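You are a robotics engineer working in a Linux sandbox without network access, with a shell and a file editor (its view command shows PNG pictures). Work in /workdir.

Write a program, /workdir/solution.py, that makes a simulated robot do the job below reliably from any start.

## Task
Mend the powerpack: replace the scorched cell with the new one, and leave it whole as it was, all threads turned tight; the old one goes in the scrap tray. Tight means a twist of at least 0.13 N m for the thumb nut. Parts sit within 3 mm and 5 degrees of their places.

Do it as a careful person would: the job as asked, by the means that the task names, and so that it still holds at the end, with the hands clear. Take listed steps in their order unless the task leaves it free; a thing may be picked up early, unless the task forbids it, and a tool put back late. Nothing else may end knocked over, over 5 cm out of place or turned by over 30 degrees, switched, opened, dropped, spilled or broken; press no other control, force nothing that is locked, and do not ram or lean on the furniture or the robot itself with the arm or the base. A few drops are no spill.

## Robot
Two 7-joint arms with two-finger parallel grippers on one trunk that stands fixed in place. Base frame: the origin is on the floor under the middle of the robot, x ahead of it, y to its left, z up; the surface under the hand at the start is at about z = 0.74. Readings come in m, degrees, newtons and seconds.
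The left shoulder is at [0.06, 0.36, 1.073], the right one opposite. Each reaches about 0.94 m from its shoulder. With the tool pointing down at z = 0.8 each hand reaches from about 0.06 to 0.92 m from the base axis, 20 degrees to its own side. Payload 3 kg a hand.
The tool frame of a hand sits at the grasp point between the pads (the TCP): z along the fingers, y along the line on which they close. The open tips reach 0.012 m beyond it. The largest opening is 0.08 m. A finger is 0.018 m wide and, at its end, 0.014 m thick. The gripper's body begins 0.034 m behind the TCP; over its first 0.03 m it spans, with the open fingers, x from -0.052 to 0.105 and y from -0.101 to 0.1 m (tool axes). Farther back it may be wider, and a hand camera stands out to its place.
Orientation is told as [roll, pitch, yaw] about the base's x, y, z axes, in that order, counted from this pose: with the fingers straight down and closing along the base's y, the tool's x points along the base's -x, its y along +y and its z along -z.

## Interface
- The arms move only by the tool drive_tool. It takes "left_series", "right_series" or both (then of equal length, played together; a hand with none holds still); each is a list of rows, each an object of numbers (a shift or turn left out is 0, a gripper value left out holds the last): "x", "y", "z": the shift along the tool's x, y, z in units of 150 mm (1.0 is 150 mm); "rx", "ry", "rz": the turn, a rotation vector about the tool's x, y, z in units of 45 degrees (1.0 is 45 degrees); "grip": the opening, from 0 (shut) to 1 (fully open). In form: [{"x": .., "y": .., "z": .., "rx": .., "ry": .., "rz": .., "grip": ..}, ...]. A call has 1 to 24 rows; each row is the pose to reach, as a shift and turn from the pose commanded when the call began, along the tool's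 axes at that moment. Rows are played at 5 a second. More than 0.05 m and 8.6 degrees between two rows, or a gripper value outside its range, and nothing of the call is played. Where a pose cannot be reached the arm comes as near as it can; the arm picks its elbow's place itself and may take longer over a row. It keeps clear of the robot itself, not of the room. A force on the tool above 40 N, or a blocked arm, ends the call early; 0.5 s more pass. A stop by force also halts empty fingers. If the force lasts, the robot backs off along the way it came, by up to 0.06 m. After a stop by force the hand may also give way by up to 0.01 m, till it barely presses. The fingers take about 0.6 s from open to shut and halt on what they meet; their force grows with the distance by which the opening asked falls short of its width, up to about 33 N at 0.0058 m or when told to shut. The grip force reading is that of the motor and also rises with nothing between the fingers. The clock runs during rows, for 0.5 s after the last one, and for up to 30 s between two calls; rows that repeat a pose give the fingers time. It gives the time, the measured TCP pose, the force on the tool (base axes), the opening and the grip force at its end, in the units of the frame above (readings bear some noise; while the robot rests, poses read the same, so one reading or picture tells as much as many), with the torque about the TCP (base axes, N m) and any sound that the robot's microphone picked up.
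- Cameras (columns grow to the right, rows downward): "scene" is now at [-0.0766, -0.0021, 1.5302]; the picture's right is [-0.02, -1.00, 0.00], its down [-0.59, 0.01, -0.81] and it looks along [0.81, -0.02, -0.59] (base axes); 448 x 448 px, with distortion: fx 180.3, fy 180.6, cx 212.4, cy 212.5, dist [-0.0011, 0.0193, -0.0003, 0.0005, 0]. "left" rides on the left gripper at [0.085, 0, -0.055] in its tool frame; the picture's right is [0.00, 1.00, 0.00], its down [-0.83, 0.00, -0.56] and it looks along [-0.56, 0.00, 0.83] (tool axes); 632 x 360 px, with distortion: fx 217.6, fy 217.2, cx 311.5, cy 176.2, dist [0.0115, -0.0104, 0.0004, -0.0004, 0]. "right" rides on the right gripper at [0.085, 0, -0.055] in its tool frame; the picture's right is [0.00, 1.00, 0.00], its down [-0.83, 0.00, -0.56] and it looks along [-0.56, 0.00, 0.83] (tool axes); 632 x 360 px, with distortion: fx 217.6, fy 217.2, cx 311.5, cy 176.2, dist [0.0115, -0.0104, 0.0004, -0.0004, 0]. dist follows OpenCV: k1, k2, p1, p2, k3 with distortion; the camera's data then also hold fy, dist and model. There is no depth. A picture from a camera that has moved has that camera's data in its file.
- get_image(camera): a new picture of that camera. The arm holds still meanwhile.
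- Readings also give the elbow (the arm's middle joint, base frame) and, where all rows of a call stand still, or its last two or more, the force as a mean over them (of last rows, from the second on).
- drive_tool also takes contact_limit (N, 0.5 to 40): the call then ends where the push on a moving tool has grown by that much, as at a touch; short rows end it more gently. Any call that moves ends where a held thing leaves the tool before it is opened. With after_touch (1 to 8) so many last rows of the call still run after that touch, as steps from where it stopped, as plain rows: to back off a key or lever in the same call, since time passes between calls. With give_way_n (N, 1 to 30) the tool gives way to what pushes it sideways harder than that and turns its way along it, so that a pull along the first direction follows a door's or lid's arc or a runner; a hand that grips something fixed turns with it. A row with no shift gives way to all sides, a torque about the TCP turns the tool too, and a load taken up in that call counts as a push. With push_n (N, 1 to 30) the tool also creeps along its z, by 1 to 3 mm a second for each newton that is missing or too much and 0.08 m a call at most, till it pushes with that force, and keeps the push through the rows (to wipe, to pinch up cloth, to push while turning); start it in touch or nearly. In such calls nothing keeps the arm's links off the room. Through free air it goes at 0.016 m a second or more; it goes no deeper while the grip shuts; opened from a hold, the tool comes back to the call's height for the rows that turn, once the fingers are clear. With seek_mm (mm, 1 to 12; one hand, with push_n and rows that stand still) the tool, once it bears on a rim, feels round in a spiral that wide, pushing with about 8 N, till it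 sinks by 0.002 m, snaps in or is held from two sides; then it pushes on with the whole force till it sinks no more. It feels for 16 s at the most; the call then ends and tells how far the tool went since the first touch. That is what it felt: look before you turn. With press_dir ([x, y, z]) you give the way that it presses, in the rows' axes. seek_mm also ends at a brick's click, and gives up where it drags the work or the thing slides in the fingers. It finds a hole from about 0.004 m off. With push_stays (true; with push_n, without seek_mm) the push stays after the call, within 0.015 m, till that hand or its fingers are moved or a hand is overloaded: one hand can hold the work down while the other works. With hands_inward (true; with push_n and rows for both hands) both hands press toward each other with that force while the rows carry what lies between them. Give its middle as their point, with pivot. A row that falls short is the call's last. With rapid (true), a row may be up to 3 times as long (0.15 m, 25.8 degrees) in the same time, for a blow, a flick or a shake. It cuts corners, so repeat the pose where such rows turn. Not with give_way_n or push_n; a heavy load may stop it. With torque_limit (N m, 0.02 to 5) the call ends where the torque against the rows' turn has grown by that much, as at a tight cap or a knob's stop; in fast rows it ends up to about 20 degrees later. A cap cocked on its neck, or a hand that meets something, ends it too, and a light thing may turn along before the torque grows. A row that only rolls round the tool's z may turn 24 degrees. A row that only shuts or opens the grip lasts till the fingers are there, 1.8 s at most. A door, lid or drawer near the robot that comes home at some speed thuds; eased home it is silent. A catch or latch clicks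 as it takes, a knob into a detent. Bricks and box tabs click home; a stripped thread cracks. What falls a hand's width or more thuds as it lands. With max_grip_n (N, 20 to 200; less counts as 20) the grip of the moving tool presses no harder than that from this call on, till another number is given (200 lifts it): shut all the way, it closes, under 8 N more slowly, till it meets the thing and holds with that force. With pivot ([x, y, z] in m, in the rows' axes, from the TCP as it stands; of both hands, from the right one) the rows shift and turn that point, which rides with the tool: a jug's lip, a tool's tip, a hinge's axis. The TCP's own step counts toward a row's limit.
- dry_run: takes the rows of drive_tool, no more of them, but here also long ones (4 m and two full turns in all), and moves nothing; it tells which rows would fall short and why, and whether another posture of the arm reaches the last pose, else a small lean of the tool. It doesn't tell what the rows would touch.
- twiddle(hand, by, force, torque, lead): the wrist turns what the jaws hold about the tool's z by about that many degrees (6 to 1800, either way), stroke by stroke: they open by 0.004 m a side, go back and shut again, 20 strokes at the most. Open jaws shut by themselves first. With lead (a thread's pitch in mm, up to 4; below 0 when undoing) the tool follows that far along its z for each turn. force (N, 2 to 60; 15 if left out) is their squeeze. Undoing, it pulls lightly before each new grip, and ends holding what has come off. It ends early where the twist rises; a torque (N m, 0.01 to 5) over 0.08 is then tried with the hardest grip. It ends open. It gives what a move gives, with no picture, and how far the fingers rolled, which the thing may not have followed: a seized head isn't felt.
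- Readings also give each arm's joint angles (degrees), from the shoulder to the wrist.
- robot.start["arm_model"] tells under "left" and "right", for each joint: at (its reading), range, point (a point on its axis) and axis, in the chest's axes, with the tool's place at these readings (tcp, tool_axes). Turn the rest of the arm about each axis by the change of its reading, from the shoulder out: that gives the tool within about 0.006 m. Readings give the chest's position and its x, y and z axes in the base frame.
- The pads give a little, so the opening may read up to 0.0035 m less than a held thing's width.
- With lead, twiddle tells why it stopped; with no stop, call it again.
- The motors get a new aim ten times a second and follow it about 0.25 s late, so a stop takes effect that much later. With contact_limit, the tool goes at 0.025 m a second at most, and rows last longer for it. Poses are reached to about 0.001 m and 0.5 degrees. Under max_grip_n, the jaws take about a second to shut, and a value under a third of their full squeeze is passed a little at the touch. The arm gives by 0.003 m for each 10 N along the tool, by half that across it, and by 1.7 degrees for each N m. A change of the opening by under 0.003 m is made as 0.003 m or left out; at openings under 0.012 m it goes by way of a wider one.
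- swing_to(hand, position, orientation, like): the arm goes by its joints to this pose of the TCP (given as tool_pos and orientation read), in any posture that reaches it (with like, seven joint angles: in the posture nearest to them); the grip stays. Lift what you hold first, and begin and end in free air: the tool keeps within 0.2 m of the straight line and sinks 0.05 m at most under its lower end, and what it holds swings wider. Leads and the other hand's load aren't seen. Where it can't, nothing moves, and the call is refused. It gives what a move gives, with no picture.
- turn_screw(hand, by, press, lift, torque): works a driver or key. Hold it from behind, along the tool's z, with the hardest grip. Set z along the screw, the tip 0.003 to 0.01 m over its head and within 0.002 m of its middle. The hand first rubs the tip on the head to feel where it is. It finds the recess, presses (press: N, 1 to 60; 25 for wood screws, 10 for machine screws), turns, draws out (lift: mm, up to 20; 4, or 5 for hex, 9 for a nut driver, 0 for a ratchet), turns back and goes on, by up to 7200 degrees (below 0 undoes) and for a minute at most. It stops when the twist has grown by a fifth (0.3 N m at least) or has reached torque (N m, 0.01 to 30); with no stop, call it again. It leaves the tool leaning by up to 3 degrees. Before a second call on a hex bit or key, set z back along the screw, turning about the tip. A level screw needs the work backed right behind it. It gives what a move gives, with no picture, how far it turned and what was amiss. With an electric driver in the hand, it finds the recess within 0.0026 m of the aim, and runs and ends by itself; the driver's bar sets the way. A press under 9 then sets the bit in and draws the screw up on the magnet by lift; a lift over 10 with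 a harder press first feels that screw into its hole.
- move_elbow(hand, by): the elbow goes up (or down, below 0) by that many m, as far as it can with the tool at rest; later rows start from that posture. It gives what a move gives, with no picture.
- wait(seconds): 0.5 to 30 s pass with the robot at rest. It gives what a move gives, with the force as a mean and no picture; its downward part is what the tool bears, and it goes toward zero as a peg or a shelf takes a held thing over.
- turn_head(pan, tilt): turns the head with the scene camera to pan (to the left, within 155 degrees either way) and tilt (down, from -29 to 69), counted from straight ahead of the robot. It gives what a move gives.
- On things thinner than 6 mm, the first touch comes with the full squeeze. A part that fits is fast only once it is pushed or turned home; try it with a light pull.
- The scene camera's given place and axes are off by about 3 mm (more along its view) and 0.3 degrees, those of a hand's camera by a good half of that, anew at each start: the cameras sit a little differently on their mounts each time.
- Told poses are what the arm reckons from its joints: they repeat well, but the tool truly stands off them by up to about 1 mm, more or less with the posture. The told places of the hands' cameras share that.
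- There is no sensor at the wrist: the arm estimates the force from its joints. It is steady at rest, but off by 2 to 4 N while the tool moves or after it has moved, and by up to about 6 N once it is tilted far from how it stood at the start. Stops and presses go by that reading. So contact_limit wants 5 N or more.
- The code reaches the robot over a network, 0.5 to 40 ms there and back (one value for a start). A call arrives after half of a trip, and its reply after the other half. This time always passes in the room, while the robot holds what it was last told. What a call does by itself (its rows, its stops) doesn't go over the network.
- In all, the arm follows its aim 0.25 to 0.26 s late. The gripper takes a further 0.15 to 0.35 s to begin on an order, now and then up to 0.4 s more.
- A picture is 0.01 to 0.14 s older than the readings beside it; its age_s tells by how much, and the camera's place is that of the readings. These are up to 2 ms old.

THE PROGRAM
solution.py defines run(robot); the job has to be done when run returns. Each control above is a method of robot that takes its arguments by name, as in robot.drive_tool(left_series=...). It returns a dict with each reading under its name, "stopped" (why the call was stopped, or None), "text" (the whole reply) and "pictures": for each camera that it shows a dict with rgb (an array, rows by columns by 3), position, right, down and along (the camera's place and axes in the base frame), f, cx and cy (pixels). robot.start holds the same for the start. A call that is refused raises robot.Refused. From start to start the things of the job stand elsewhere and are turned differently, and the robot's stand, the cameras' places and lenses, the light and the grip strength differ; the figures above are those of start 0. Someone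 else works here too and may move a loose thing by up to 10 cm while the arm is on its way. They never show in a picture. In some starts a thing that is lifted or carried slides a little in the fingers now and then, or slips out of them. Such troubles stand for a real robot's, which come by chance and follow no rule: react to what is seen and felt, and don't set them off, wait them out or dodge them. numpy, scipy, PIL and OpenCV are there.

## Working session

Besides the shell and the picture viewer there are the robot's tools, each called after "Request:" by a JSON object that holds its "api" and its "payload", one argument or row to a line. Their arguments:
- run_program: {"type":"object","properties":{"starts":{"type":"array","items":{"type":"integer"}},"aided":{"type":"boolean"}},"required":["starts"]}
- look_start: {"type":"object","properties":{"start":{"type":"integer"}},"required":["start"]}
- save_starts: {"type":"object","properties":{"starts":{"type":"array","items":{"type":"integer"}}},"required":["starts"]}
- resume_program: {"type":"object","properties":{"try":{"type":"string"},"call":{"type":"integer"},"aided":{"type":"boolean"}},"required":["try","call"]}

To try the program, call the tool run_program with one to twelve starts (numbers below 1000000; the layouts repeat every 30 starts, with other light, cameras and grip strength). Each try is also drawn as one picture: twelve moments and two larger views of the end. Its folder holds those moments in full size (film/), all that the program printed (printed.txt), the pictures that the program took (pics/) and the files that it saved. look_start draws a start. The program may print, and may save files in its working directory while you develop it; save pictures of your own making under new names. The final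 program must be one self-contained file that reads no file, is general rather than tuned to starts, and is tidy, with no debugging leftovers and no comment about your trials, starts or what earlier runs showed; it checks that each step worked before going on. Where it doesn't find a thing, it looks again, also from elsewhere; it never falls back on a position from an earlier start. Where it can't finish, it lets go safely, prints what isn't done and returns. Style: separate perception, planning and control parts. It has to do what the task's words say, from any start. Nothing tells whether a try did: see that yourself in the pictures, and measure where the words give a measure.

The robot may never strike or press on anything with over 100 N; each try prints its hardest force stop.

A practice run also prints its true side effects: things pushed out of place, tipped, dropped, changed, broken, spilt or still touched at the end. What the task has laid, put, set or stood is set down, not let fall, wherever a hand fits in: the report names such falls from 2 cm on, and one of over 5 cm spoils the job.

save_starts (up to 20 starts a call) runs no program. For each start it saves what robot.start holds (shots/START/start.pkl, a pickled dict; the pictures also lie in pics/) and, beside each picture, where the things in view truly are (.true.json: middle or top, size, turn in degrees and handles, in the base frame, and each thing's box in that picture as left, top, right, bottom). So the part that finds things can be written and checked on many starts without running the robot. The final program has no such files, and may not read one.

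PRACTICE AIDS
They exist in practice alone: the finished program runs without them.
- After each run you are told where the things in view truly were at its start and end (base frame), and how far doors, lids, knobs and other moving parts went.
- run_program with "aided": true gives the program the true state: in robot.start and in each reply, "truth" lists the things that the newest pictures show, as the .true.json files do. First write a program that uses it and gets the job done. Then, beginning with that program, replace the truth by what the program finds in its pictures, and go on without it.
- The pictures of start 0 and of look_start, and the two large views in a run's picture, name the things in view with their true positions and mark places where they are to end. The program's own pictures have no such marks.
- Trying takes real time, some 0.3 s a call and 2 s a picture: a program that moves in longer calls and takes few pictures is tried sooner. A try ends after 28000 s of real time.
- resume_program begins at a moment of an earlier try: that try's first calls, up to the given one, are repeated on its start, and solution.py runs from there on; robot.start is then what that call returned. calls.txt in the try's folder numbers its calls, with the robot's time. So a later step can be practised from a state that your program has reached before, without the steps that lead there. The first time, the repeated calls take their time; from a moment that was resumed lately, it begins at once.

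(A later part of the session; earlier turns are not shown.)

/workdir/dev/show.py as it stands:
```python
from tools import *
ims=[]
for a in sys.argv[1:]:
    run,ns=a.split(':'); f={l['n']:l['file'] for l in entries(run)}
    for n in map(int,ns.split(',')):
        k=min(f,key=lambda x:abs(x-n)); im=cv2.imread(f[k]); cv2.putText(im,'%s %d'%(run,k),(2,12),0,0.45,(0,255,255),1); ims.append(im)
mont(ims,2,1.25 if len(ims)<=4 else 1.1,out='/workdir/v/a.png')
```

Request:
{"api": "run_program", "payload": {
  "starts": [0,4,5,6,8,9,10,11],
  "aided": true
}}

```text
start 0: the program ran to its end; ended at 179 s after 104 calls; force stops 0; side effects: none; picture: runs/025_start0/film.png
truly, at the start (base frame, m): cell frame middle [0.613, -0.095, 0.81], turned -90.0 degrees; contact lid middle [0.613, -0.095, 0.822], turned -90.0 degrees; new cell middle [0.534, -0.098, 0.773], turned 146.0 degrees; thumb nut middle [0.613, -0.032, 0.836], turned -90.0 degrees; thumb nut middle [0.613, -0.158, 0.836], turned -90.0 degrees; scrap tray top [0.528, 0.032, 0.744], turned 3.0 degrees; grey keycap middle [0.696, 0.142, 0.745], turned -97.0 degrees; orange keycap middle [0.644, 0.142, 0.745], turned -90.0 degrees; orange keycap middle [0.696, 0.19, 0.745], turned -97.0 degrees; grey keycap middle [0.644, 0.19, 0.745], turned -90.0 degrees; cell stand middle [0.613, 0.055, 0.751], turned -90.0 degrees; teal keycap middle [0.696, 0.238, 0.745], turned -83.0 degrees; black knob middle [0.775, 0.205, 0.748], turned -90.0 degrees; teal keycap middle [0.644, 0.238, 0.745], turned -83.0 degrees; swab tube middle [0.52, -0.344, 0.785], turned -90.0 degrees; lens fluid bottle middle [0.53, -0.397, 0.774], turned -90.0 degrees
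truly, at the end (base frame, m): cell frame middle [0.613, -0.095, 0.81], turned -90.0 degrees; contact lid middle [0.613, -0.095, 0.822], turned -90.0 degrees; battery cell middle [0.613, -0.061, 0.781], turned -90.0 degrees; battery cell middle [0.613, -0.084, 0.781], turned -90.0 degrees; new cell middle [0.475, -0.022, 0.763], turned 124.0 degrees; battery cell middle [0.613, -0.129, 0.781], turned -90.0 degrees; thumb nut middle [0.613, -0.032, 0.836], turned -90.0 degrees; thumb nut middle [0.613, -0.158, 0.836], turned -90.0 degrees; scorched cell middle [0.613, -0.106, 0.781], turned -90.0 degrees; scrap tray top [0.53, 0.033, 0.744], turned 4.0 degrees; scrap tray middle [0.53, 0.033, 0.752], turned 4.0 degrees; powerpack base middle [0.613, -0.095, 0.79], turned -90.0 degrees; red lens brush middle [0.43, -0.362, 0.788], turned -90.0 degrees; swab tube middle [0.52, -0.344, 0.785], turned -90.0 degrees; cell stand middle [0.613, 0.055, 0.751], turned -90.0 degrees; air blower middle [0.435, -0.427, 0.798], turned -90.0 degrees
mishap the new cell is not seen in one place

start 4: the program ran to its end; ended at 153 s after 99 calls; force stops 0; side effects: none; picture: runs/025_start4/film.png
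truly, at the start (base frame, m): cell frame middle [0.613, 0.005, 0.81], turned -90.0 degrees; contact lid middle [0.613, 0.005, 0.822], turned -90.0 degrees; battery cell middle [0.613, 0.039, 0.781], turned -90.0 degrees; battery cell middle [0.613, 0.016, 0.781], turned -90.0 degrees; new cell middle [0.448, 0.121, 0.773], turned 37.0 degrees; battery cell middle [0.613, -0.029, 0.781], turned -90.0 degrees; thumb nut middle [0.613, 0.068, 0.836], turned -90.0 degrees; thumb nut middle [0.613, -0.058, 0.836], turned -90.0 degrees; scorched cell middle [0.613, -0.006, 0.781], turned -90.0 degrees; scrap tray top [0.614, -0.144, 0.744], turned -107.0 degrees; swab tube middle [0.52, -0.244, 0.785], turned -90.0 degrees; red lens brush middle [0.43, -0.262, 0.788], turned -90.0 degrees; lens fluid bottle middle [0.53, -0.297, 0.774], turned -90.0 degrees; air blower middle [0.435, -0.327, 0.798], turned -90.0 degrees; scrap tray middle [0.614, -0.144, 0.752], turned -107.0 degrees; orange keycap middle [0.644, 0.242, 0.745], turned -90.0 degrees
truly, at the end (base frame, m): cell frame middle [0.613, 0.005, 0.81], turned -90.0 degrees; contact lid middle [0.613, 0.005, 0.822], turned -90.0 degrees; new cell middle [0.518, 0.069, 0.749], turned 52.0 degrees; thumb nut middle [0.613, 0.068, 0.836], turned -90.0 degrees; thumb nut middle [0.613, -0.058, 0.836], turned -90.0 degrees; scrap tray top [0.614, -0.144, 0.744], turned -107.0 degrees; cell stand middle [0.613, 0.155, 0.751], turned -90.0 degrees; orange keycap middle [0.644, 0.242, 0.745], turned -90.0 degrees; powerpack base middle [0.613, 0.005, 0.79], turned -90.0 degrees; grey keycap middle [0.696, 0.242, 0.745], turned -97.0 degrees; grey keycap middle [0.644, 0.29, 0.745], turned -90.0 degrees; orange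 keycap middle [0.696, 0.29, 0.745], turned -97.0 degrees; teal keycap middle [0.644, 0.338, 0.745], turned -83.0 degrees; teal keycap middle [0.696, 0.338, 0.745], turned -83.0 degrees; black knob middle [0.775, 0.305, 0.748], turned -90.0 degrees; scrap tray middle [0.614, -0.144, 0.752], turned -107.0 degrees
mishap the new cell is not seen in one place
mishap the new cell is not seen in one place

start 5: the program ran to its end; ended at 168 s after 108 calls; force stops 0; side effects: none; picture: runs/025_start5/film.png
truly, at the start (base frame, m): cell frame middle [0.563, 0.055, 0.81], turned -90.0 degrees; contact lid middle [0.563, 0.055, 0.822], turned -90.0 degrees; battery cell middle [0.563, 0.089, 0.781], turned -90.0 degrees; battery cell middle [0.563, 0.066, 0.781], turned -90.0 degrees; new cell middle [0.466, -0.009, 0.773], turned 30.0 degrees; battery cell middle [0.563, 0.021, 0.781], turned -90.0 degrees; thumb nut middle [0.563, 0.118, 0.836], turned -90.0 degrees; thumb nut middle [0.563, -0.008, 0.836], turned -90.0 degrees; scorched cell middle [0.563, 0.044, 0.781], turned -90.0 degrees; scrap tray top [0.597, -0.095, 0.744], turned 168.0 degrees; swab tube middle [0.47, -0.194, 0.785], turned -90.0 degrees; lens fluid bottle middle [0.48, -0.247, 0.774], turned -90.0 degrees; red lens brush middle [0.38, -0.212, 0.788], turned -90.0 degrees; putty pot middle [0.475, -0.317, 0.769], turned -90.0 degrees; cleaning caddy middle [0.483, -0.272, 0.752], turned -90.0 degrees; air blower middle [0.385, -0.277, 0.798], turned -90.0 degrees
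truly, at the end (base frame, m): contact lid middle [0.563, 0.055, 0.822], turned -90.0 degrees; battery cell middle [0.563, 0.089, 0.781], turned -90.0 degrees; battery cell middle [0.563, 0.066, 0.781], turned -90.0 degrees; new cell middle [0.495, 0.124, 0.749], turned 89.0 degrees; battery cell middle [0.563, 0.021, 0.781], turned -90.0 degrees; thumb nut middle [0.563, 0.118, 0.836], turned -90.0 degrees; thumb nut middle [0.563, -0.008, 0.836], turned -90.0 degrees; scorched cell middle [0.563, 0.044, 0.781], turned -90.0 degrees; scrap tray top [0.597, -0.095, 0.744], turned 168.0 degrees; cell stand middle [0.563, 0.205, 0.751], turned -90.0 degrees; powerpack base middle [0.563, 0.055, 0.79], turned -90.0 degrees; orange keycap middle [0.594, 0.292, 0.745], turned -90.0 degrees; grey keycap middle [0.646, 0.292, 0.745], turned -97.0 degrees; grey keycap middle [0.594, 0.34, 0.745], turned -90.0 degrees; orange keycap middle [0.646, 0.34, 0.745], turned -97.0 degrees; teal keycap middle [0.594, 0.388, 0.745], turned -83.0 degrees
mishap the new cell is not seen in one place
mishap the new cell is not seen in one place

start 6: the program ran to its end; ended at 220 s after 134 calls; force stops 0; side effects: none; picture: runs/025_start6/film.png
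truly, at the start (base frame, m): contact lid middle [0.513, 0.005, 0.822], turned -90.0 degrees; new cell middle [0.351, 0.109, 0.773], turned 143.0 degrees; thumb nut middle [0.513, 0.068, 0.836], turned -90.0 degrees; thumb nut middle [0.513, -0.058, 0.836], turned -90.0 degrees; scrap tray top [0.535, -0.145, 0.744], turned -90.0 degrees; cell stand middle [0.513, 0.155, 0.751], turned -90.0 degrees; orange keycap middle [0.544, 0.242, 0.745], turned -90.0 degrees; grey keycap middle [0.543, 0.29, 0.745], turned -90.0 degrees; grey keycap middle [0.596, 0.242, 0.745], turned -97.0 degrees; scrap tray middle [0.535, -0.145, 0.752], turned -90.0 degrees; orange keycap middle [0.596, 0.29, 0.745], turned -97.0 degrees; teal keycap middle [0.543, 0.338, 0.745], turned -83.0 degrees; teal keycap middle [0.596, 0.338, 0.745], turned -83.0 degrees; swab tube middle [0.42, -0.244, 0.785], turned -90.0 degrees; cleaning caddy middle [0.433, -0.322, 0.752], turned -90.0 degrees; green cloth middle [0.755, -0.397, 0.758], its own corners [[0.816, -0.3, 0.743], [0.733, -0.369, 0.741], [0.672, -0.501, 0.741], [0.827, -0.375, 0.741]], 22% lying open
truly, at the end (base frame, m): cell frame middle [0.513, 0.005, 0.81], turned -90.0 degrees; contact lid middle [0.513, 0.005, 0.822], turned -90.0 degrees; battery cell middle [0.513, 0.039, 0.781], turned -90.0 degrees; battery cell middle [0.513, 0.016, 0.781], turned -90.0 degrees; new cell middle [0.392, 0.0, 0.773], turned 180.0 degrees; battery cell middle [0.513, -0.029, 0.781], turned -90.0 degrees; thumb nut middle [0.513, 0.068, 0.836], turned -90.0 degrees; thumb nut middle [0.513, -0.058, 0.836], turned -90.0 degrees; scorched cell middle [0.513, -0.006, 0.781], turned -90.0 degrees; scrap tray top [0.535, -0.145, 0.744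], turned -90.0 degrees; powerpack base middle [0.513, 0.005, 0.79], turned -90.0 degrees; cell stand middle [0.513, 0.155, 0.751], turned -90.0 degrees; scrap tray middle [0.535, -0.145, 0.752], turned -90.0 degrees; swab tube middle [0.42, -0.244, 0.785], turned -90.0 degrees; red lens brush middle [0.33, -0.262, 0.788], turned -90.0 degrees; lens fluid bottle middle [0.43, -0.297, 0.774], turned -90.0 degrees
mishap the new cell has left the fingers

start 8: the program ran to its end; ended at 173 s after 107 calls; force stops 1, the hardest at 40 N; side effects: none; picture: runs/025_start8/film.png
truly, at the start (base frame, m): contact lid middle [0.563, 0.055, 0.822], turned -90.0 degrees; battery cell middle [0.563, 0.089, 0.781], turned -90.0 degrees; battery cell middle [0.563, 0.066, 0.781], turned -90.0 degrees; new cell middle [0.62, 0.14, 0.773], turned -51.0 degrees; battery cell middle [0.563, 0.021, 0.781], turned -90.0 degrees; thumb nut middle [0.563, 0.118, 0.836], turned -90.0 degrees; thumb nut middle [0.563, -0.008, 0.836], turned -90.0 degrees; scorched cell middle [0.563, 0.044, 0.781], turned -90.0 degrees; scrap tray top [0.593, -0.102, 0.744], turned 178.0 degrees; swab tube middle [0.47, -0.194, 0.785], turned -90.0 degrees; scrap tray middle [0.593, -0.102, 0.752], turned 178.0 degrees; lens fluid bottle middle [0.48, -0.247, 0.774], turned -90.0 degrees; cleaning caddy middle [0.483, -0.272, 0.752], turned -90.0 degrees; powerpack base middle [0.563, 0.055, 0.79], turned -90.0 degrees; red lens brush middle [0.38, -0.212, 0.788], turned -90.0 degrees; cell stand middle [0.563, 0.205, 0.751], turned -90.0 degrees
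truly, at the end (base frame, m): cell frame middle [0.563, 0.055, 0.81], turned -90.0 degrees; contact lid middle [0.563, 0.055, 0.822], turned -90.0 degrees; battery cell middle [0.563, 0.089, 0.781], turned -90.0 degrees; battery cell middle [0.563, 0.067, 0.781], turned -90.0 degrees; new cell middle [0.505, 0.066, 0.753], turned 116.0 degrees; battery cell middle [0.563, 0.022, 0.781], turned -90.0 degrees; thumb nut middle [0.563, 0.118, 0.836], turned -90.0 degrees; thumb nut middle [0.563, -0.008, 0.836], turned -90.0 degrees; scorched cell middle [0.563, 0.044, 0.781], turned -90.0 degrees; scrap tray top [0.593, -0.102, 0.744], turned 178.0 degrees; powerpack base middle [0.563, 0.055, 0.79], turned -90.0 degrees; cell stand middle [0.563, 0.205, 0.751], turned -90.0 degrees; scrap tray middle [0.593, -0.102, 0.752], turned 178.0 degrees; powerpack leaflet middle [0.855, 0.092, 0.873], turned -96.0 degrees; orange keycap middle [0.593, 0.292, 0.745], turned -90.0 degrees; swab tube middle [0.47, -0.194, 0.785], turned -90.0 degrees
mishap the right hand did not get to its place (stopped in row 8 (right hand): the force on the tool passed its limit at 40 N (the readings are from after the stop); the commanded pose is now the measured one)

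start 9: the program ran to its end; ended at 197 s after 109 calls; force stops 0; side effects: none; picture: runs/025_start9/film.png
truly, at the start (base frame, m): cell frame middle [0.513, 0.005, 0.81], turned -90.0 degrees; contact lid middle [0.513, 0.005, 0.822], turned -90.0 degrees; new cell middle [0.6, 0.039, 0.773], turned -91.0 degrees; thumb nut middle [0.513, 0.068, 0.836], turned -90.0 degrees; thumb nut middle [0.513, -0.058, 0.836], turned -90.0 degrees; scrap tray top [0.611, -0.068, 0.744], turned -157.0 degrees; orange keycap middle [0.544, 0.242, 0.745], turned -90.0 degrees; grey keycap middle [0.543, 0.29, 0.745], turned -90.0 degrees; grey keycap middle [0.596, 0.242, 0.745], turned -97.0 degrees; swab tube middle [0.42, -0.244, 0.785], turned -90.0 degrees; orange keycap middle [0.596, 0.29, 0.745], turned -97.0 degrees; teal keycap middle [0.543, 0.338, 0.745], turned -83.0 degrees; cell stand middle [0.513, 0.155, 0.751], turned -90.0 degrees; teal keycap middle [0.596, 0.338, 0.745], turned -83.0 degrees; scrap tray middle [0.611, -0.068, 0.752], turned -157.0 degrees; black knob middle [0.675, 0.305, 0.748], turned -90.0 degrees
truly, at the end (base frame, m): cell frame middle [0.513, 0.005, 0.81], turned -90.0 degrees; contact lid middle [0.513, 0.005, 0.822], turned -90.0 degrees; battery cell middle [0.513, 0.039, 0.781], turned -90.0 degrees; battery cell middle [0.513, 0.016, 0.781], turned -90.0 degrees; new cell middle [0.468, 0.089, 0.754], turned -142.0 degrees; battery cell middle [0.513, -0.029, 0.781], turned -90.0 degrees; thumb nut middle [0.513, 0.068, 0.836], turned -90.0 degrees; thumb nut middle [0.513, -0.058, 0.836], turned -90.0 degrees; scorched cell middle [0.513, -0.006, 0.781], turned -90.0 degrees; scrap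 tray top [0.611, -0.068, 0.744], turned -157.0 degrees; cell stand middle [0.513, 0.155, 0.751], turned -90.0 degrees; orange keycap middle [0.544, 0.242, 0.745], turned -90.0 degrees; grey keycap middle [0.543, 0.29, 0.745], turned -90.0 degrees; teal keycap middle [0.543, 0.338, 0.745], turned -83.0 degrees; grey keycap middle [0.596, 0.242, 0.745], turned -97.0 degrees; powerpack base middle [0.513, 0.005, 0.79], turned -90.0 degrees
mishap the new cell is not seen in one place
mishap the new cell is not seen in one place

start 10: the program ran to its end; ended at 218 s after 150 calls; force stops 0; side effects: none; picture: runs/025_start10/film.png
truly, at the start (base frame, m): cell frame middle [0.513, 0.005, 0.81], turned -90.0 degrees; contact lid middle [0.513, 0.005, 0.822], turned -90.0 degrees; new cell middle [0.418, 0.023, 0.773], turned 156.0 degrees; thumb nut middle [0.513, 0.068, 0.836], turned -90.0 degrees; thumb nut middle [0.513, -0.058, 0.836], turned -90.0 degrees; scrap tray top [0.535, -0.145, 0.744], turned -90.0 degrees; grey keycap middle [0.596, 0.242, 0.745], turned -97.0 degrees; orange keycap middle [0.596, 0.29, 0.745], turned -97.0 degrees; black knob middle [0.675, 0.305, 0.748], turned -90.0 degrees; orange keycap middle [0.544, 0.242, 0.745], turned -90.0 degrees; grey keycap middle [0.543, 0.29, 0.745], turned -90.0 degrees; teal keycap middle [0.596, 0.338, 0.745], turned -83.0 degrees; teal keycap middle [0.543, 0.338, 0.745], turned -83.0 degrees; cell stand middle [0.513, 0.155, 0.751], turned -90.0 degrees; scrap tray middle [0.535, -0.145, 0.752], turned -90.0 degrees; circuit board middle [0.637, 0.49, 0.764], turned -90.0 degrees
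truly, at the end (base frame, m): cell frame middle [0.513, 0.005, 0.81], turned -90.0 degrees; contact lid middle [0.513, 0.005, 0.822], turned -90.0 degrees; new cell middle [0.396, 0.008, 0.773], turned -91.0 degrees; thumb nut middle [0.513, 0.068, 0.836], turned -90.0 degrees; thumb nut middle [0.513, -0.058, 0.836], turned -90.0 degrees; scrap tray top [0.535, -0.145, 0.744], turned -90.0 degrees; powerpack base middle [0.513, 0.005, 0.79], turned -90.0 degrees; cell stand middle [0.513, 0.155, 0.751], turned -90.0 degrees; scrap tray middle [0.535, -0.145, 0.752], turned -90.0 degrees; swab tube middle [0.42, -0.244, 0.785], turned -90.0 degrees; red lens brush middle [0.33, -0.262, 0.788], turned -90.0 degrees; orange keycap middle [0.544, 0.242, 0.745], turned -90.0 degrees; lens fluid bottle middle [0.43, -0.297, 0.774], turned -90.0 degrees; grey keycap middle [0.596, 0.242, 0.745], turned -97.0 degrees; grey keycap middle [0.543, 0.29, 0.745], turned -90.0 degrees; air blower middle [0.335, -0.327, 0.798], turned -90.0 degrees

start 11: the program ran to its end; ended at 167 s after 99 calls; force stops 0; side effects: none; picture: runs/025_start11/film.png
truly, at the start (base frame, m): cell frame middle [0.563, 0.055, 0.81], turned -90.0 degrees; contact lid middle [0.563, 0.055, 0.822], turned -90.0 degrees; new cell middle [0.5, -0.029, 0.773], turned -102.0 degrees; thumb nut middle [0.563, 0.118, 0.836], turned -90.0 degrees; thumb nut middle [0.563, -0.008, 0.836], turned -90.0 degrees; scrap tray top [0.585, -0.095, 0.744], turned -90.0 degrees; cleaning caddy middle [0.483, -0.272, 0.752], turned -90.0 degrees; swab tube middle [0.47, -0.194, 0.785], turned -90.0 degrees; lens fluid bottle middle [0.48, -0.247, 0.774], turned -90.0 degrees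; putty pot middle [0.475, -0.317, 0.769], turned -90.0 degrees; scrap tray middle [0.585, -0.095, 0.752], turned -90.0 degrees; green cloth middle [0.805, -0.347, 0.758], its own corners [[0.866, -0.25, 0.743], [0.783, -0.318, 0.741], [0.722, -0.451, 0.741], [0.877, -0.325, 0.741]], 22% lying open; cell stand middle [0.563, 0.205, 0.751], turned -90.0 degrees; red lens brush middle [0.38, -0.212, 0.788], turned -90.0 degrees; air blower middle [0.385, -0.277, 0.798], turned -90.0 degrees; screen spray middle [0.39, -0.344, 0.795], turned -90.0 degrees
truly, at the end (base frame, m): cell frame middle [0.563, 0.055, 0.81], turned -90.0 degrees; contact lid middle [0.563, 0.055, 0.822], turned -90.0 degrees; battery cell middle [0.563, 0.089, 0.781], turned -90.0 degrees; battery cell middle [0.563, 0.066, 0.781], turned -90.0 degrees; new cell middle [0.45, 0.088, 0.749], turned -133.0 degrees; battery cell middle [0.563, 0.021, 0.781], turned -90.0 degrees; thumb nut middle [0.563, 0.118, 0.836], turned -90.0 degrees; thumb nut middle [0.563, -0.008, 0.836], turned -90.0 degrees; scorched cell middle [0.563, 0.044, 0.781], turned -90.0 degrees; scrap tray top [0.585, -0.095, 0.744], turned -90.0 degrees; cell stand middle [0.563, 0.205, 0.751], turned -90.0 degrees; powerpack base middle [0.563, 0.055, 0.79], turned -90.0 degrees; orange keycap middle [0.593, 0.292, 0.745], turned -90.0 degrees; grey keycap middle [0.593, 0.34, 0.745], turned -90.0 degrees; grey keycap middle [0.646, 0.292, 0.745], turned -97.0 degrees; teal keycap middle [0.593, 0.388, 0.745], turned -83.0 degrees
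mishap the new cell is not seen in one place
mishap the new cell is not seen in one place
```

```bash
cd /workdir; for r in runs/025_*; do echo == $r; tail -n +4 $r/trace.txt | cut -c1-200; done
```

```text
== runs/025_start0
  46.1 #30 pick_up new cell None
  51.2   #33 sight new cell True [533.7 -97.7 740.0 | 0.0 0.0 0.0] true [0.534, -0.098, 0.773] yaw 146.0 tilt 0
  56.7   #37 take 0.0173 [-0.2 0.0 -62.4 | 0.0 -0.0 0.0]
  64.1   #41 ['heard: thud']
  64.1 DROP at [492.0 -64.0 740.0 | 0.0 0.0 89.8] dir 343 spin 0.0 None
  66.5 LANDED [([0.442, -0.05, 0.773], 0, 146.0)]
  66.5 #44 search new cell
  70.8   #47 sight new cell True [440.3 -50.4 740.0 | 0.0 0.0 0.0] true [0.442, -0.05, 0.773] yaw 146.0 tilt 0
  70.8 #47 pick_up new cell None
  76.1   #50 sight new cell True [441.9 -50.5 740.0 | 0.0 0.0 0.0] true [0.442, -0.05, 0.773] yaw 146.0 tilt 0
  83.6   #56 take 0.0173 [0.0 0.0 -63.7 | 0.0 0.3 0.0]
  90.1   #60 ['heard: thud']
  90.1 DROP at [444.0 -8.0 740.0 | 0.0 0.0 89.9] dir 61 spin 0.0 None
  92.4 LANDED [([0.475, -0.022, 0.763], 61, 124.0)]
  92.4 #63 search new cell
  96.7   #66 sight new cell True [451.1 -32.0 748.8 | 0.0 -90.0 203.5] true [0.475, -0.022, 0.763] yaw 124.0 tilt 61
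  96.7 #66 pick_up new cell None
 106.0   #70 sight new cell False [451.1 -32.0 748.8 | 0.0 -90.0 203.5] true [0.475, -0.022, 0.763] yaw 124.0 tilt 61
 106.0 #70 search new cell
 115.1   #74 sight new cell True [450.9 -32.1 748.8 | 0.0 -90.0 203.5] true [0.475, -0.022, 0.763] yaw 124.0 tilt 61
 124.5   #78 sight new cell False [450.9 -32.1 748.8 | 0.0 -90.0 203.5] true [0.475, -0.022, 0.763] yaw 124.0 tilt 61
 124.5 #78 search new cell
 133.7   #82 sight new cell True [451.1 -32.2 748.8 | 0.0 -90.0 203.5] true [0.475, -0.022, 0.763] yaw 124.0 tilt 61
 143.0   #86 sight new cell False [451.1 -32.2 748.8 | 0.0 -90.0 203.5] true [0.475, -0.022, 0.763] yaw 124.0 tilt 61
 143.0 #86 search new cell
 152.1   #90 sight new cell True [451.1 -31.9 748.8 | 0.0 -90.0 203.3] true [0.475, -0.022, 0.763] yaw 124.0 tilt 61
 161.4   #94 sight new cell False [451.1 -31.9 748.8 | 0.0 -90.0 203.3] true [0.475, -0.022, 0.763] yaw 124.0 tilt 61
 161.4 #94 search new cell
 170.5   #98 sight new cell True [451.6 -32.2 748.8 | 0.0 -90.0 203.7] true [0.475, -0.022, 0.763] yaw 124.0 tilt 61
 170.5 PRINT mishap the new cell is not seen in one place
 174.5   #101 pack [613.0 -95.2 740.0 | 0.0 0.0 89.8] lid {-1: 0.4, 1: 0.2} true [0.613, -0.095, 0.79] yaw -90.0 tilt 0
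 174.5 #101 search new cell
 178.5   #104 sight new cell True [450.6 -32.1 748.8 | 0.0 -90.0 203.5] true [0.475, -0.022, 0.763] yaw 124.0 tilt 61
== runs/025_start10
  48.9 #30 pick_up new cell None
  54.2   #33 sight new cell True [418.5 21.8 740.0 | 0.0 0.0 0.0] true [0.418, 0.023, 0.773] yaw 156.0 tilt 0
  60.9   #39 take 0.0173 [0.5 0.0 -62.6 | 0.0 -0.1 0.0]
  68.4   #43 ['heard: thud, thud']
  68.4 DROP at [392.0 104.0 740.0 | 0.0 0.0 90.1] dir 296 spin 0.0 None
  70.6 LANDED [([0.369, 0.094, 0.749], 90, 170.0)]
  70.6 #46 search new cell
  75.1   #49 sight new cell True [374.3 127.1 748.8 | 0.0 -90.0 80.0] true [0.369, 0.094, 0.749] yaw 170.0 tilt 90
  75.1 #49 pick_up new cell None
  80.9   #52 sight new cell True [377.1 136.5 748.8 | 0.0 -90.0 79.1] true [0.369, 0.094, 0.749] yaw 170.0 tilt 90
  88.6   #58 take 0.017 [46.6 0.0 -25.1 | 0.0 -70.1 0.0]
  93.8 #62 set_down [384.0 8.0 740.0 | 0.0 0.0 90.0]
  98.1   #65 hold same [46.6 0.0 -25.1 | 0.0 -70.1 0.0] centre [384.3   8.2 813.2] true [0.384, 0.009, 0.824] yaw 167.0 tilt 1
 110.4   #73 sight new cell True [383.1 9.3 740.0 | 0.0 0.0 0.0] true [0.383, 0.009, 0.773] yaw 167.0 tilt 0
 110.4 #73 pick_up new cell None
 111.4   #75 sight new cell True [383.1 9.0 740.0 | 0.0 0.0 0.0] true [0.383, 0.009, 0.773] yaw 167.0 tilt 0
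 118.6   #81 take 0.0173 [-0.5 0.0 -62.6 | 0.0 0.0 0.0]
 125.5   #85 ['heard: thud']
 125.5 DROP at [392.0 96.0 740.0 | 0.0 0.0 90.0] dir 164 spin 6.9 None
 128.7 LANDED [([0.4, 0.082, 0.749], 90, -88.0)]
 128.7 #88 search new cell
 133.2   #91 sight new cell True [434.5 82.3 748.8 | 0.0 -90.0 1.7] true [0.4, 0.082, 0.749] yaw -88.0 tilt 90
 133.2 #91 pick_up new cell None
 141.6   #95 sight new cell True [441.2 83.4 748.8 | 0.0 -90.0 2.0] true [0.4, 0.082, 0.749] yaw -88.0 tilt 90
 149.5   #101 take 0.0168 [46.8 0.0 -24.2 | 0.0 -70.1 0.0]
 156.2 #105 set_down [384.0 8.0 740.0 | 0.0 0.0 90.0]
 160.6   #108 hold SLID [46.7 0.1 -28.0 | 0.0 -70.1 0.0] centre [384.1   4.4 811.3] true [0.384, 0.008, 0.821] yaw -91.0 tilt 0
 172.9   #116 sight new cell False [384.0 8.0 740.0 | 0.0 0.0 90.0] true [0.385, 0.011, 0.773] yaw -91.0 tilt 0
 172.9 #116 search new cell
 177.8   #119 sight new cell True [384.5 12.0 740.0 | 0.0 0.0 0.0] true [0.385, 0.011, 0.773] yaw -91.0 tilt 0
 181.0   #122 sight new cell True [384.4 11.2 740.0 | 0.0 0.0 0.0] true [0.385, 0.011, 0.773] yaw -91.0 tilt 0
 181.0 #122 pick_up new cell None
 185.4   #125 sight new cell True [384.9 10.9 740.0 | 0.0 0.0 0.0] true [0.385, 0.011, 0.773] yaw -91.0 tilt 0
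 191.4   #130 take 0.0173 [-0.7 0.0 -63.0 | 0.0 0.1 0.0]
 196.1 #134 set_down [396.0 8.0 740.0 | 0.0 0.0 90.0]
 199.4   #137 hold same [-0.7 0.0 -63.0 | 0.0 0.1 0.0] centre [395.8   8.2 813. ] true [0.395, 0.008, 0.813] yaw -91.0 tilt 1
 204.5   #140 touch 6.1 over 797.0 [396.1 8.8 803.1 | 0.1 -0.1 90.2]
 209.3   #144 sight new cell False [396.0 8.0 740.0 | 0.0 0.0 90.0] true [0.396, 0.008, 0.773] yaw -91.0 tilt 0
 209.3 #144 search new cell
 214.3   #147 sight new cell True [396.1 9.0 740.0 | 0.0 0.0 0.0] true [0.396, 0.008, 0.773] yaw -91.0 tilt 0
 217.5   #150 sight new cell True [395.6 8.1 740.0 | 0.0 0.0 0.0] true [0.396, 0.008, 0.773] yaw -91.0 tilt 0
== runs/025_start11
  48.9 #30 pick_up new cell None
  53.1   #33 sight new cell True [500.5 -29.6 740.0 | 0.0 0.0 0.0] true [0.5, -0.029, 0.773] yaw -102.0 tilt 0
  58.2   #37 take 0.0172 [-0.2 0.0 -63.1 | 0.0 -0.0 0.0]
  65.9   #41 ['heard: thud']
  65.9 DROP at [444.0 68.0 740.0 | 0.0 0.0 59.9] dir 293 spin 0.0 None
  68.8 LANDED [([0.45, 0.088, 0.749], 90, -133.0)]
  68.8 #44 search new cell
  73.3   #47 sight new cell True [425.4 111.6 748.8 | 0.0 -90.0 137.1] true [0.45, 0.088, 0.749] yaw -133.0 tilt 90
  73.3 #47 pick_up new cell None
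  80.4   #50 sight new cell False [425.4 111.6 748.8 | 0.0 -90.0 137.1] true [0.45, 0.088, 0.749] yaw -133.0 tilt 90
  80.4 #50 search new cell
  87.2   #53 sight new cell True [425.2 112.4 748.8 | 0.0 -90.0 137.1] true [0.45, 0.088, 0.749] yaw -133.0 tilt 90
  94.5   #56 sight new cell False [425.2 112.4 748.8 | 0.0 -90.0 137.1] true [0.45, 0.088, 0.749] yaw -133.0 tilt 90
  94.5 #56 search new cell
 101.3   #59 sight new cell True [425.2 112.0 748.8 | 0.0 -90.0 137.2] true [0.45, 0.088, 0.749] yaw -133.0 tilt 90
 108.4   #62 sight new cell True [468.8 71.1 748.8 | 0.0 -90.0 316.8] true [0.45, 0.088, 0.749] yaw -133.0 tilt 90
 117.0   #67 sight new cell True [425.7 111.6 748.8 | 0.0 -90.0 137.2] true [0.45, 0.088, 0.749] yaw -133.0 tilt 90
 117.0 PRINT mishap the new cell is not seen in one place
 121.4   #71 pack [563.6 55.4 740.0 | 0.0 0.0 90.0] lid {-1: 0.1, 1: -0.3} true [0.563, 0.055, 0.79] yaw -90.0 tilt 0
 121.4 #71 search new cell
 125.7   #74 sight new cell True [424.7 111.9 748.8 | 0.0 -90.0 137.3] true [0.45, 0.088, 0.749] yaw -133.0 tilt 90
 125.7 #74 pick_up new cell None
 132.8   #77 sight new cell True [469.1 70.9 748.8 | 0.0 -90.0 316.7] true [0.45, 0.088, 0.749] yaw -133.0 tilt 90
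 141.5   #82 sight new cell True [425.9 111.7 748.8 | 0.0 -90.0 137.1] true [0.45, 0.088, 0.749] yaw -133.0 tilt 90
 150.2   #87 sight new cell True [468.9 71.3 748.8 | 0.0 -90.0 316.8] true [0.45, 0.088, 0.749] yaw -133.0 tilt 90
 158.9   #92 sight new cell True [425.6 112.0 748.8 | 0.0 -90.0 137.1] true [0.45, 0.088, 0.749] yaw -133.0 tilt 90
 158.9 PRINT mishap the new cell is not seen in one place
 163.2   #96 pack [563.2 55.6 740.0 | 0.0 0.0 90.0] lid {-1: 0.0, 1: -0.2} true [0.563, 0.055, 0.79] yaw -90.0 tilt 0
 163.2 #96 search new cell
 167.4   #99 sight new cell True [425.0 112.0 748.8 | 0.0 -90.0 137.3] true [0.45, 0.088, 0.749] yaw -133.0 tilt 90
== runs/025_start4
  45.9 #30 pick_up new cell None
  50.9   #33 sight new cell True [448.4 120.6 740.0 | 0.0 0.0 0.0] true [0.448, 0.121, 0.773] yaw 37.0 tilt 0
  56.3   #37 take 0.0173 [-0.4 0.0 -63.3 | 0.0 -0.2 0.0]
  62.6   #41 ['heard: thud']
  62.6 DROP at [492.0 52.0 740.0 | 0.0 0.0 90.1] dir 277 spin 0.0 None
  64.8 LANDED [([0.518, 0.069, 0.749], 90, 52.0)]
  64.8 #44 search new cell
  69.3   #47 sight new cell True [491.7 88.3 748.8 | 0.0 -90.0 142.5] true [0.518, 0.069, 0.749] yaw 52.0 tilt 90
  69.3 #47 pick_up new cell None
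  73.4   #50 sight new cell True [538.4 53.8 748.8 | 0.0 -90.0 322.7] true [0.518, 0.069, 0.749] yaw 52.0 tilt 90
  81.8   #55 sight new cell True [492.4 89.3 748.8 | 0.0 -90.0 142.5] true [0.518, 0.069, 0.749] yaw 52.0 tilt 90
  90.2   #60 sight new cell True [538.4 53.9 748.8 | 0.0 -90.0 322.7] true [0.518, 0.069, 0.749] yaw 52.0 tilt 90
  98.6   #65 sight new cell True [492.6 89.1 748.8 | 0.0 -90.0 142.5] true [0.518, 0.069, 0.749] yaw 52.0 tilt 90
  98.6 PRINT mishap the new cell is not seen in one place
 103.0   #69 pack [613.2 5.4 740.0 | 0.0 0.0 90.1] lid {-1: 0.3, 1: -0.2} true [0.613, 0.005, 0.79] yaw -90.0 tilt 0
 103.0 #69 search new cell
 111.2   #73 sight new cell True [477.8 99.5 748.8 | 0.0 -90.0 142.3] true [0.518, 0.069, 0.749] yaw 52.0 tilt 90
 111.2 #73 pick_up new cell None
 115.5   #76 sight new cell True [538.6 53.8 748.8 | 0.0 -90.0 322.6] true [0.518, 0.069, 0.749] yaw 52.0 tilt 90
 123.9   #81 sight new cell True [492.5 89.4 748.8 | 0.0 -90.0 142.5] true [0.518, 0.069, 0.749] yaw 52.0 tilt 90
 132.3   #86 sight new cell True [538.6 54.0 748.8 | 0.0 -90.0 322.8] true [0.518, 0.069, 0.749] yaw 52.0 tilt 90
 141.0   #91 sight new cell True [492.5 89.4 748.8 | 0.0 -90.0 142.5] true [0.518, 0.069, 0.749] yaw 52.0 tilt 90
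 141.0 PRINT mishap the new cell is not seen in one place
 145.2   #95 pack [613.2 5.2 740.0 | 0.0 0.0 90.1] lid {-1: 0.4, 1: -0.1} true [0.613, 0.005, 0.79] yaw -90.0 tilt 0
 145.2 #95 search new cell
 153.4   #99 sight new cell True [491.7 88.4 748.8 | 0.0 -90.0 142.5] true [0.518, 0.069, 0.749] yaw 52.0 tilt 90
== runs/025_start5
  47.8 #30 pick_up new cell None
  52.0   #33 sight new cell True [466.0 -9.0 740.0 | 0.0 0.0 0.0] true [0.466, -0.009, 0.773] yaw 30.0 tilt 0
  59.5   #39 take 0.0174 [0.0 0.0 -63.0 | 0.0 -0.1 0.0]
  66.5   #43 ['heard: thud']
  66.5 DROP at [440.0 152.0 740.0 | 0.0 0.0 59.9] dir 62 spin 0.0 None
  69.4 LANDED [([0.495, 0.124, 0.749], 90, 89.0)]
  69.4 #46 search new cell
  74.0   #49 sight new cell True [470.2 124.7 748.8 | 0.0 -90.0 178.8] true [0.495, 0.124, 0.749] yaw 89.0 tilt 90
  74.0 #49 pick_up new cell None
  82.7   #53 sight new cell False [470.2 124.7 748.8 | 0.0 -90.0 178.8] true [0.495, 0.124, 0.749] yaw 89.0 tilt 90
  82.7 #53 search new cell
  86.1   #56 sight new cell True [496.5 122.9 740.0 | 0.0 0.0 0.0] true [0.495, 0.124, 0.749] yaw 89.0 tilt 90
  90.0   #59 sight new cell True [471.9 124.6 748.8 | 0.0 -90.0 179.2] true [0.495, 0.124, 0.749] yaw 89.0 tilt 90
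  94.4   #63 sight new cell False [471.9 124.6 748.8 | 0.0 -90.0 179.2] true [0.495, 0.124, 0.749] yaw 89.0 tilt 90
  94.4 #63 search new cell
  97.8   #66 sight new cell True [496.2 123.1 740.0 | 0.0 0.0 0.0] true [0.495, 0.124, 0.749] yaw 89.0 tilt 90
 101.7   #69 sight new cell True [461.3 124.4 748.8 | 0.0 -90.0 179.2] true [0.495, 0.124, 0.749] yaw 89.0 tilt 90
 101.7 PRINT mishap the new cell is not seen in one place
 108.3   #73 pack [562.8 55.0 740.0 | 0.0 0.0 90.0] lid {-1: 0.5, 1: 0.0} true [0.563, 0.055, 0.79] yaw -90.0 tilt 0
 108.3 #73 search new cell
 112.5   #76 sight new cell True [469.9 124.5 748.8 | 0.0 -90.0 178.8] true [0.495, 0.124, 0.749] yaw 89.0 tilt 90
 112.5 #76 pick_up new cell None
 121.4   #80 sight new cell False [469.9 124.5 748.8 | 0.0 -90.0 178.8] true [0.495, 0.124, 0.749] yaw 89.0 tilt 90
 121.4 #80 search new cell
 124.8   #83 sight new cell True [463.2 123.2 748.8 | 0.0 -90.0 180.3] true [0.495, 0.124, 0.749] yaw 89.0 tilt 90
 128.3   #86 sight new cell False [463.2 123.2 748.8 | 0.0 -90.0 180.3] true [0.495, 0.124, 0.749] yaw 89.0 tilt 90
 128.3 #86 search new cell
 136.8   #90 sight new cell True [470.3 124.8 748.8 | 0.0 -90.0 178.9] true [0.495, 0.124, 0.749] yaw 89.0 tilt 90
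 145.5   #94 sight new cell False [470.3 124.8 748.8 | 0.0 -90.0 178.9] true [0.495, 0.124, 0.749] yaw 89.0 tilt 90
 145.5 #94 search new cell
 148.9   #97 sight new cell True [496.4 123.2 740.0 | 0.0 0.0 0.0] true [0.495, 0.124, 0.749] yaw 89.0 tilt 90
 152.8   #100 sight new cell True [472.0 124.2 748.8 | 0.0 -90.0 179.3] true [0.495, 0.124, 0.749] yaw 89.0 tilt 90
 152.8 PRINT mishap the new cell is not seen in one place
 159.4   #104 pack [563.0 55.2 740.0 | 0.0 0.0 90.2] lid {-1: 0.1, 1: -0.1} true [0.563, 0.055, 0.79] yaw -90.0 tilt 0
 159.4 #104 search new cell
 167.6   #108 sight new cell True [496.1 123.3 740.0 | 0.0 0.0 0.0] true [0.495, 0.124, 0.749] yaw 89.0 tilt 90
== runs/025_start6
  50.7 #30 pick_up new cell None
  56.0   #33 sight new cell True [350.5 109.6 740.0 | 0.0 0.0 0.0] true [0.351, 0.109, 0.773] yaw 143.0 tilt 0
  62.5   #38 take 0.0172 [0.3 0.0 -62.9 | 0.0 -0.2 0.0]
  69.3   #42 ['heard: thud']
  69.3 DROP at [392.0 80.0 740.0 | 0.0 0.0 89.8] dir 16 spin 0.0 None
  71.6 LANDED [([0.312, 0.054, 0.749], 90, 112.0)]
  71.6 #45 search new cell
  76.0   #48 sight new cell True [342.8 65.5 748.8 | 0.0 -90.0 21.7] true [0.312, 0.054, 0.749] yaw 112.0 tilt 90
  76.0 #48 pick_up new cell None
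  84.0   #52 sight new cell True [290.1 45.3 748.8 | 0.0 -90.0 201.4] true [0.312, 0.054, 0.749] yaw 112.0 tilt 90
  92.5   #57 sight new cell True [341.7 65.6 748.8 | 0.0 -90.0 21.9] true [0.312, 0.054, 0.749] yaw 112.0 tilt 90
 101.1   #62 sight new cell True [349.3 69.7 748.8 | 0.0 -90.0 22.7] true [0.312, 0.054, 0.749] yaw 112.0 tilt 90
 111.4   #70 take 0.0172 [47.3 0.0 -25.3 | 0.0 -70.2 0.0]
 114.2   #72 STOP drive_tool stopped in row 5 (right hand): the held thing left the tool; the commanded pose is now the measured one [0.301, 0.0486, 0.8646] [2.1, 0.5, -1.1] 0.0
 115.4 PRINT mishap the new cell has left the fingers
 119.4   #77 pack [513.2 5.4 740.0 | 0.0 0.0 89.8] lid {-1: 0.8, 1: 0.2} true [0.513, 0.005, 0.79] yaw -90.0 tilt 0
 119.4 #77 search new cell
 128.0   #81 sight new cell True [323.2 60.3 748.8 | 0.0 -90.0 233.5] true [0.344, 0.086, 0.749] yaw 144.0 tilt 90
 135.2 #84 pick_up new cell None
 141.7   #87 sight new cell True [328.1 63.1 748.8 | 0.0 -90.0 62.0] true [0.311, 0.028, 0.749] yaw -28.0 tilt 90
 157.4   #94 take 0.0168 [46.7 0.0 -25.1 | 0.0 -70.0 0.0]
 165.9 #98 set_down [384.0 0.0 740.0 | 0.0 0.0 -90.0]
 170.3   #101 hold same [46.7 0.0 -25.1 | 0.0 -70.0 0.0] centre [384.2  -0.6 812.3] true [0.384, -0.001, 0.847] yaw -164.0 tilt 180
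 182.8   #109 sight new cell True [380.8 -3.0 740.0 | 0.0 0.0 0.0] true [0.383, 0.0, 0.773] yaw 179.0 tilt 180
 188.6 #111 pick_up new cell None
 194.0   #114 sight new cell True [382.5 4.2 740.0 | 0.0 0.0 0.0] true [0.383, 0.0, 0.773] yaw 179.0 tilt 180
 201.9   #120 take 0.0172 [-0.7 0.0 -63.3 | 0.0 0.1 0.0]
 206.8 #124 set_down [392.0 4.0 740.0 | 0.0 0.0 90.0]
 210.2   #127 hold same [-0.7 0.0 -63.3 | 0.0 0.1 0.0] centre [392.1   3.8 812.6] true [0.392, -0.001, 0.813] yaw 179.0 tilt 180
 215.2   #130 touch 6.0 over 797.3 [391.8 5.0 803.3 | -0.1 -0.1 90.3]
 219.9   #134 sight new cell True [391.8 2.9 740.0 | 0.0 0.0 0.0] true [0.392, 0.0, 0.773] yaw 180.0 tilt 180
== runs/025_start8
  48.9 #30 pick_up new cell None
  52.9   #33 sight new cell True [619.7 139.7 740.0 | 0.0 0.0 0.0] true [0.62, 0.14, 0.773] yaw -51.0 tilt 0
  60.1   #39 take 0.0173 [0.8 0.0 -63.3 | 0.0 -0.1 0.0]
  68.4   #43 ['heard: thud']
  68.4 DROP at [444.0 112.0 740.0 | 0.0 0.0 60.0] dir 21 spin -3.1 None
  71.7 LANDED [([0.424, 0.139, 0.749], 90, -8.0)]
  71.7 #46 search new cell
  76.0   #49 sight new cell True [420.3 106.0 748.8 | 0.0 -90.0 262.6] true [0.424, 0.139, 0.749] yaw -8.0 tilt 90
  81.7 #51 pick_up new cell None
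  87.4   #54 sight new cell True [416.8 95.4 748.8 | 0.0 -90.0 262.7] true [0.424, 0.139, 0.749] yaw -8.0 tilt 90
  96.9   #62 take 0.0169 [47.1 0.0 -24.9 | 0.0 -70.1 0.0]
 102.3 #66 set_down [432.0 52.0 740.0 | 0.0 0.0 -90.0]
 106.6   #69 hold same [47.1 0.0 -24.9 | 0.0 -70.1 0.0] centre [432.3  52.1 813.4] true [0.432, 0.052, 0.823] yaw -60.0 tilt 0
 119.0   #77 sight new cell True [430.3 50.7 740.0 | 0.0 0.0 0.0] true [0.432, 0.052, 0.773] yaw -60.0 tilt 0
 124.6 #79 pick_up new cell None
 130.2   #82 sight new cell True [432.0 51.6 740.0 | 0.0 0.0 0.0] true [0.432, 0.052, 0.773] yaw -60.0 tilt 0
 135.1   #86 take 0.0173 [0.2 0.0 -62.8 | 0.0 -0.1 0.0]
 141.8   #90 ['heard: thud']
 141.8 DROP at [444.0 64.0 740.0 | 0.0 0.0 89.9] dir 118 spin 0.0 None
 144.2 LANDED [([0.505, 0.066, 0.753], 83, 116.0)]
 144.2 #93 search new cell
 148.8   #96 sight new cell False [444.0 64.0 740.0 | 0.0 0.0 0.0] true [0.505, 0.066, 0.753] yaw 116.0 tilt 83
 155.2   #99 sight new cell True [478.9 57.4 748.8 | 0.0 -90.0 192.3] true [0.505, 0.066, 0.753] yaw 116.0 tilt 83
 155.2 #99 pick_up new cell None
 164.2   #102 STOP drive_tool stopped in row 8 (right hand): the force on the tool passed its limit at 40 N (the readings are from after the stop); the commanded pose is now the me [0.5292, 0.0689, 0.
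 164.2 PRINT mishap the right hand did not get to its place (stopped in row 8 (right hand): the force on the tool passed its limit at 40 N (the readings are from after the stop); the commanded pose is
 172.7   #107 pack [563.0 55.0 740.0 | 0.0 0.0 90.3] lid {-1: 0.5, 1: 0.4} true [0.563, 0.055, 0.79] yaw -90.0 tilt 0
== runs/025_start9
  47.7 #30 pick_up new cell None
  52.8   #33 sight new cell True [600.2 38.2 740.0 | 0.0 0.0 0.0] true [0.6, 0.039, 0.773] yaw -91.0 tilt 0
  60.0   #39 take 0.0173 [0.9 0.0 -63.7 | 0.0 -0.1 0.0]
  67.0   #43 ['heard: thud']
  67.0 DROP at [392.0 96.0 740.0 | 0.0 0.0 104.8] dir 183 spin 0.0 None
  69.5 LANDED [([0.468, 0.089, 0.754], 82, -142.0)]
  69.5 #46 search new cell
  74.0   #49 sight new cell True [443.4 111.3 748.8 | 0.0 -90.0 134.2] true [0.468, 0.089, 0.754] yaw -142.0 tilt 82
  74.0 #49 pick_up new cell None
  78.4   #52 sight new cell False [443.4 111.3 748.8 | 0.0 -90.0 134.2] true [0.468, 0.089, 0.754] yaw -142.0 tilt 82
  78.4 #52 search new cell
  84.9   #55 sight new cell True [447.8 108.6 748.8 | 0.0 -90.0 137.1] true [0.468, 0.089, 0.754] yaw -142.0 tilt 82
  92.0   #58 sight new cell False [447.8 108.6 748.8 | 0.0 -90.0 137.1] true [0.468, 0.089, 0.754] yaw -142.0 tilt 82
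  92.0 #58 search new cell
  98.7   #61 sight new cell True [447.8 108.9 748.8 | 0.0 -90.0 137.1] true [0.468, 0.089, 0.754] yaw -142.0 tilt 82
 105.7   #64 sight new cell False [447.8 108.9 748.8 | 0.0 -90.0 137.1] true [0.468, 0.089, 0.754] yaw -142.0 tilt 82
 105.7 #64 search new cell
 112.4   #67 sight new cell True [447.8 108.7 748.8 | 0.0 -90.0 137.0] true [0.468, 0.089, 0.754] yaw -142.0 tilt 82
 119.4   #70 sight new cell False [447.8 108.7 748.8 | 0.0 -90.0 137.0] true [0.468, 0.089, 0.754] yaw -142.0 tilt 82
 119.4 #70 search new cell
 126.1   #73 sight new cell True [447.9 108.7 748.8 | 0.0 -90.0 137.0] true [0.468, 0.089, 0.754] yaw -142.0 tilt 82
 126.1 PRINT mishap the new cell is not seen in one place
 130.0   #76 pack [513.0 5.5 740.0 | 0.0 0.0 89.9] lid {-1: -0.2, 1: -0.1} true [0.513, 0.005, 0.79] yaw -90.0 tilt 0
 130.0 #76 search new cell
 133.9   #79 sight new cell True [447.7 108.9 748.8 | 0.0 -90.0 137.0] true [0.468, 0.089, 0.754] yaw -142.0 tilt 82
 133.9 #79 pick_up new cell None
 140.9   #82 sight new cell False [447.7 108.9 748.8 | 0.0 -90.0 137.0] true [0.468, 0.089, 0.754] yaw -142.0 tilt 82
 140.9 #82 search new cell
 147.8   #85 sight new cell True [447.7 108.3 748.8 | 0.0 -90.0 137.1] true [0.468, 0.089, 0.754] yaw -142.0 tilt 82
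 154.8   #88 sight new cell False [447.7 108.3 748.8 | 0.0 -90.0 137.1] true [0.468, 0.089, 0.754] yaw -142.0 tilt 82
 154.8 #88 search new cell
 161.5   #91 sight new cell True [447.2 108.4 748.8 | 0.0 -90.0 136.9] true [0.468, 0.089, 0.754] yaw -142.0 tilt 82
 168.6   #94 sight new cell False [447.2 108.4 748.8 | 0.0 -90.0 136.9] true [0.468, 0.089, 0.754] yaw -142.0 tilt 82
 168.6 #94 search new cell
 175.3   #97 sight new cell True [447.6 109.2 748.8 | 0.0 -90.0 136.8] true [0.468, 0.089, 0.754] yaw -142.0 tilt 82
 182.3   #100 sight new cell False [447.6 109.2 748.8 | 0.0 -90.0 136.8] true [0.468, 0.089, 0.754] yaw -142.0 tilt 82
 182.3 #100 search new cell
 189.0   #103 sight new cell True [447.6 108.5 748.8 | 0.0 -90.0 136.6] true [0.468, 0.089, 0.754] yaw -142.0 tilt 82
 189.0 PRINT mishap the new cell is not seen in one place
 192.9   #106 pack [513.1 5.7 740.0 | 0.0 0.0 89.9] lid {-1: -0.2, 1: -0.6} true [0.513, 0.005, 0.79] yaw -90.0 tilt 0
 192.9 #106 search new cell
 196.8   #109 sight new cell True [447.7 109.1 748.8 | 0.0 -90.0 136.9] true [0.468, 0.089, 0.754] yaw -142.0 tilt 82
```

```bash
cd /workdir/dev && python3 show.py 025_start11:47,50,62 025_start5:53 025_start10:52,116 025_start9:52 025_start0:66
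```

```text
(no output)
```

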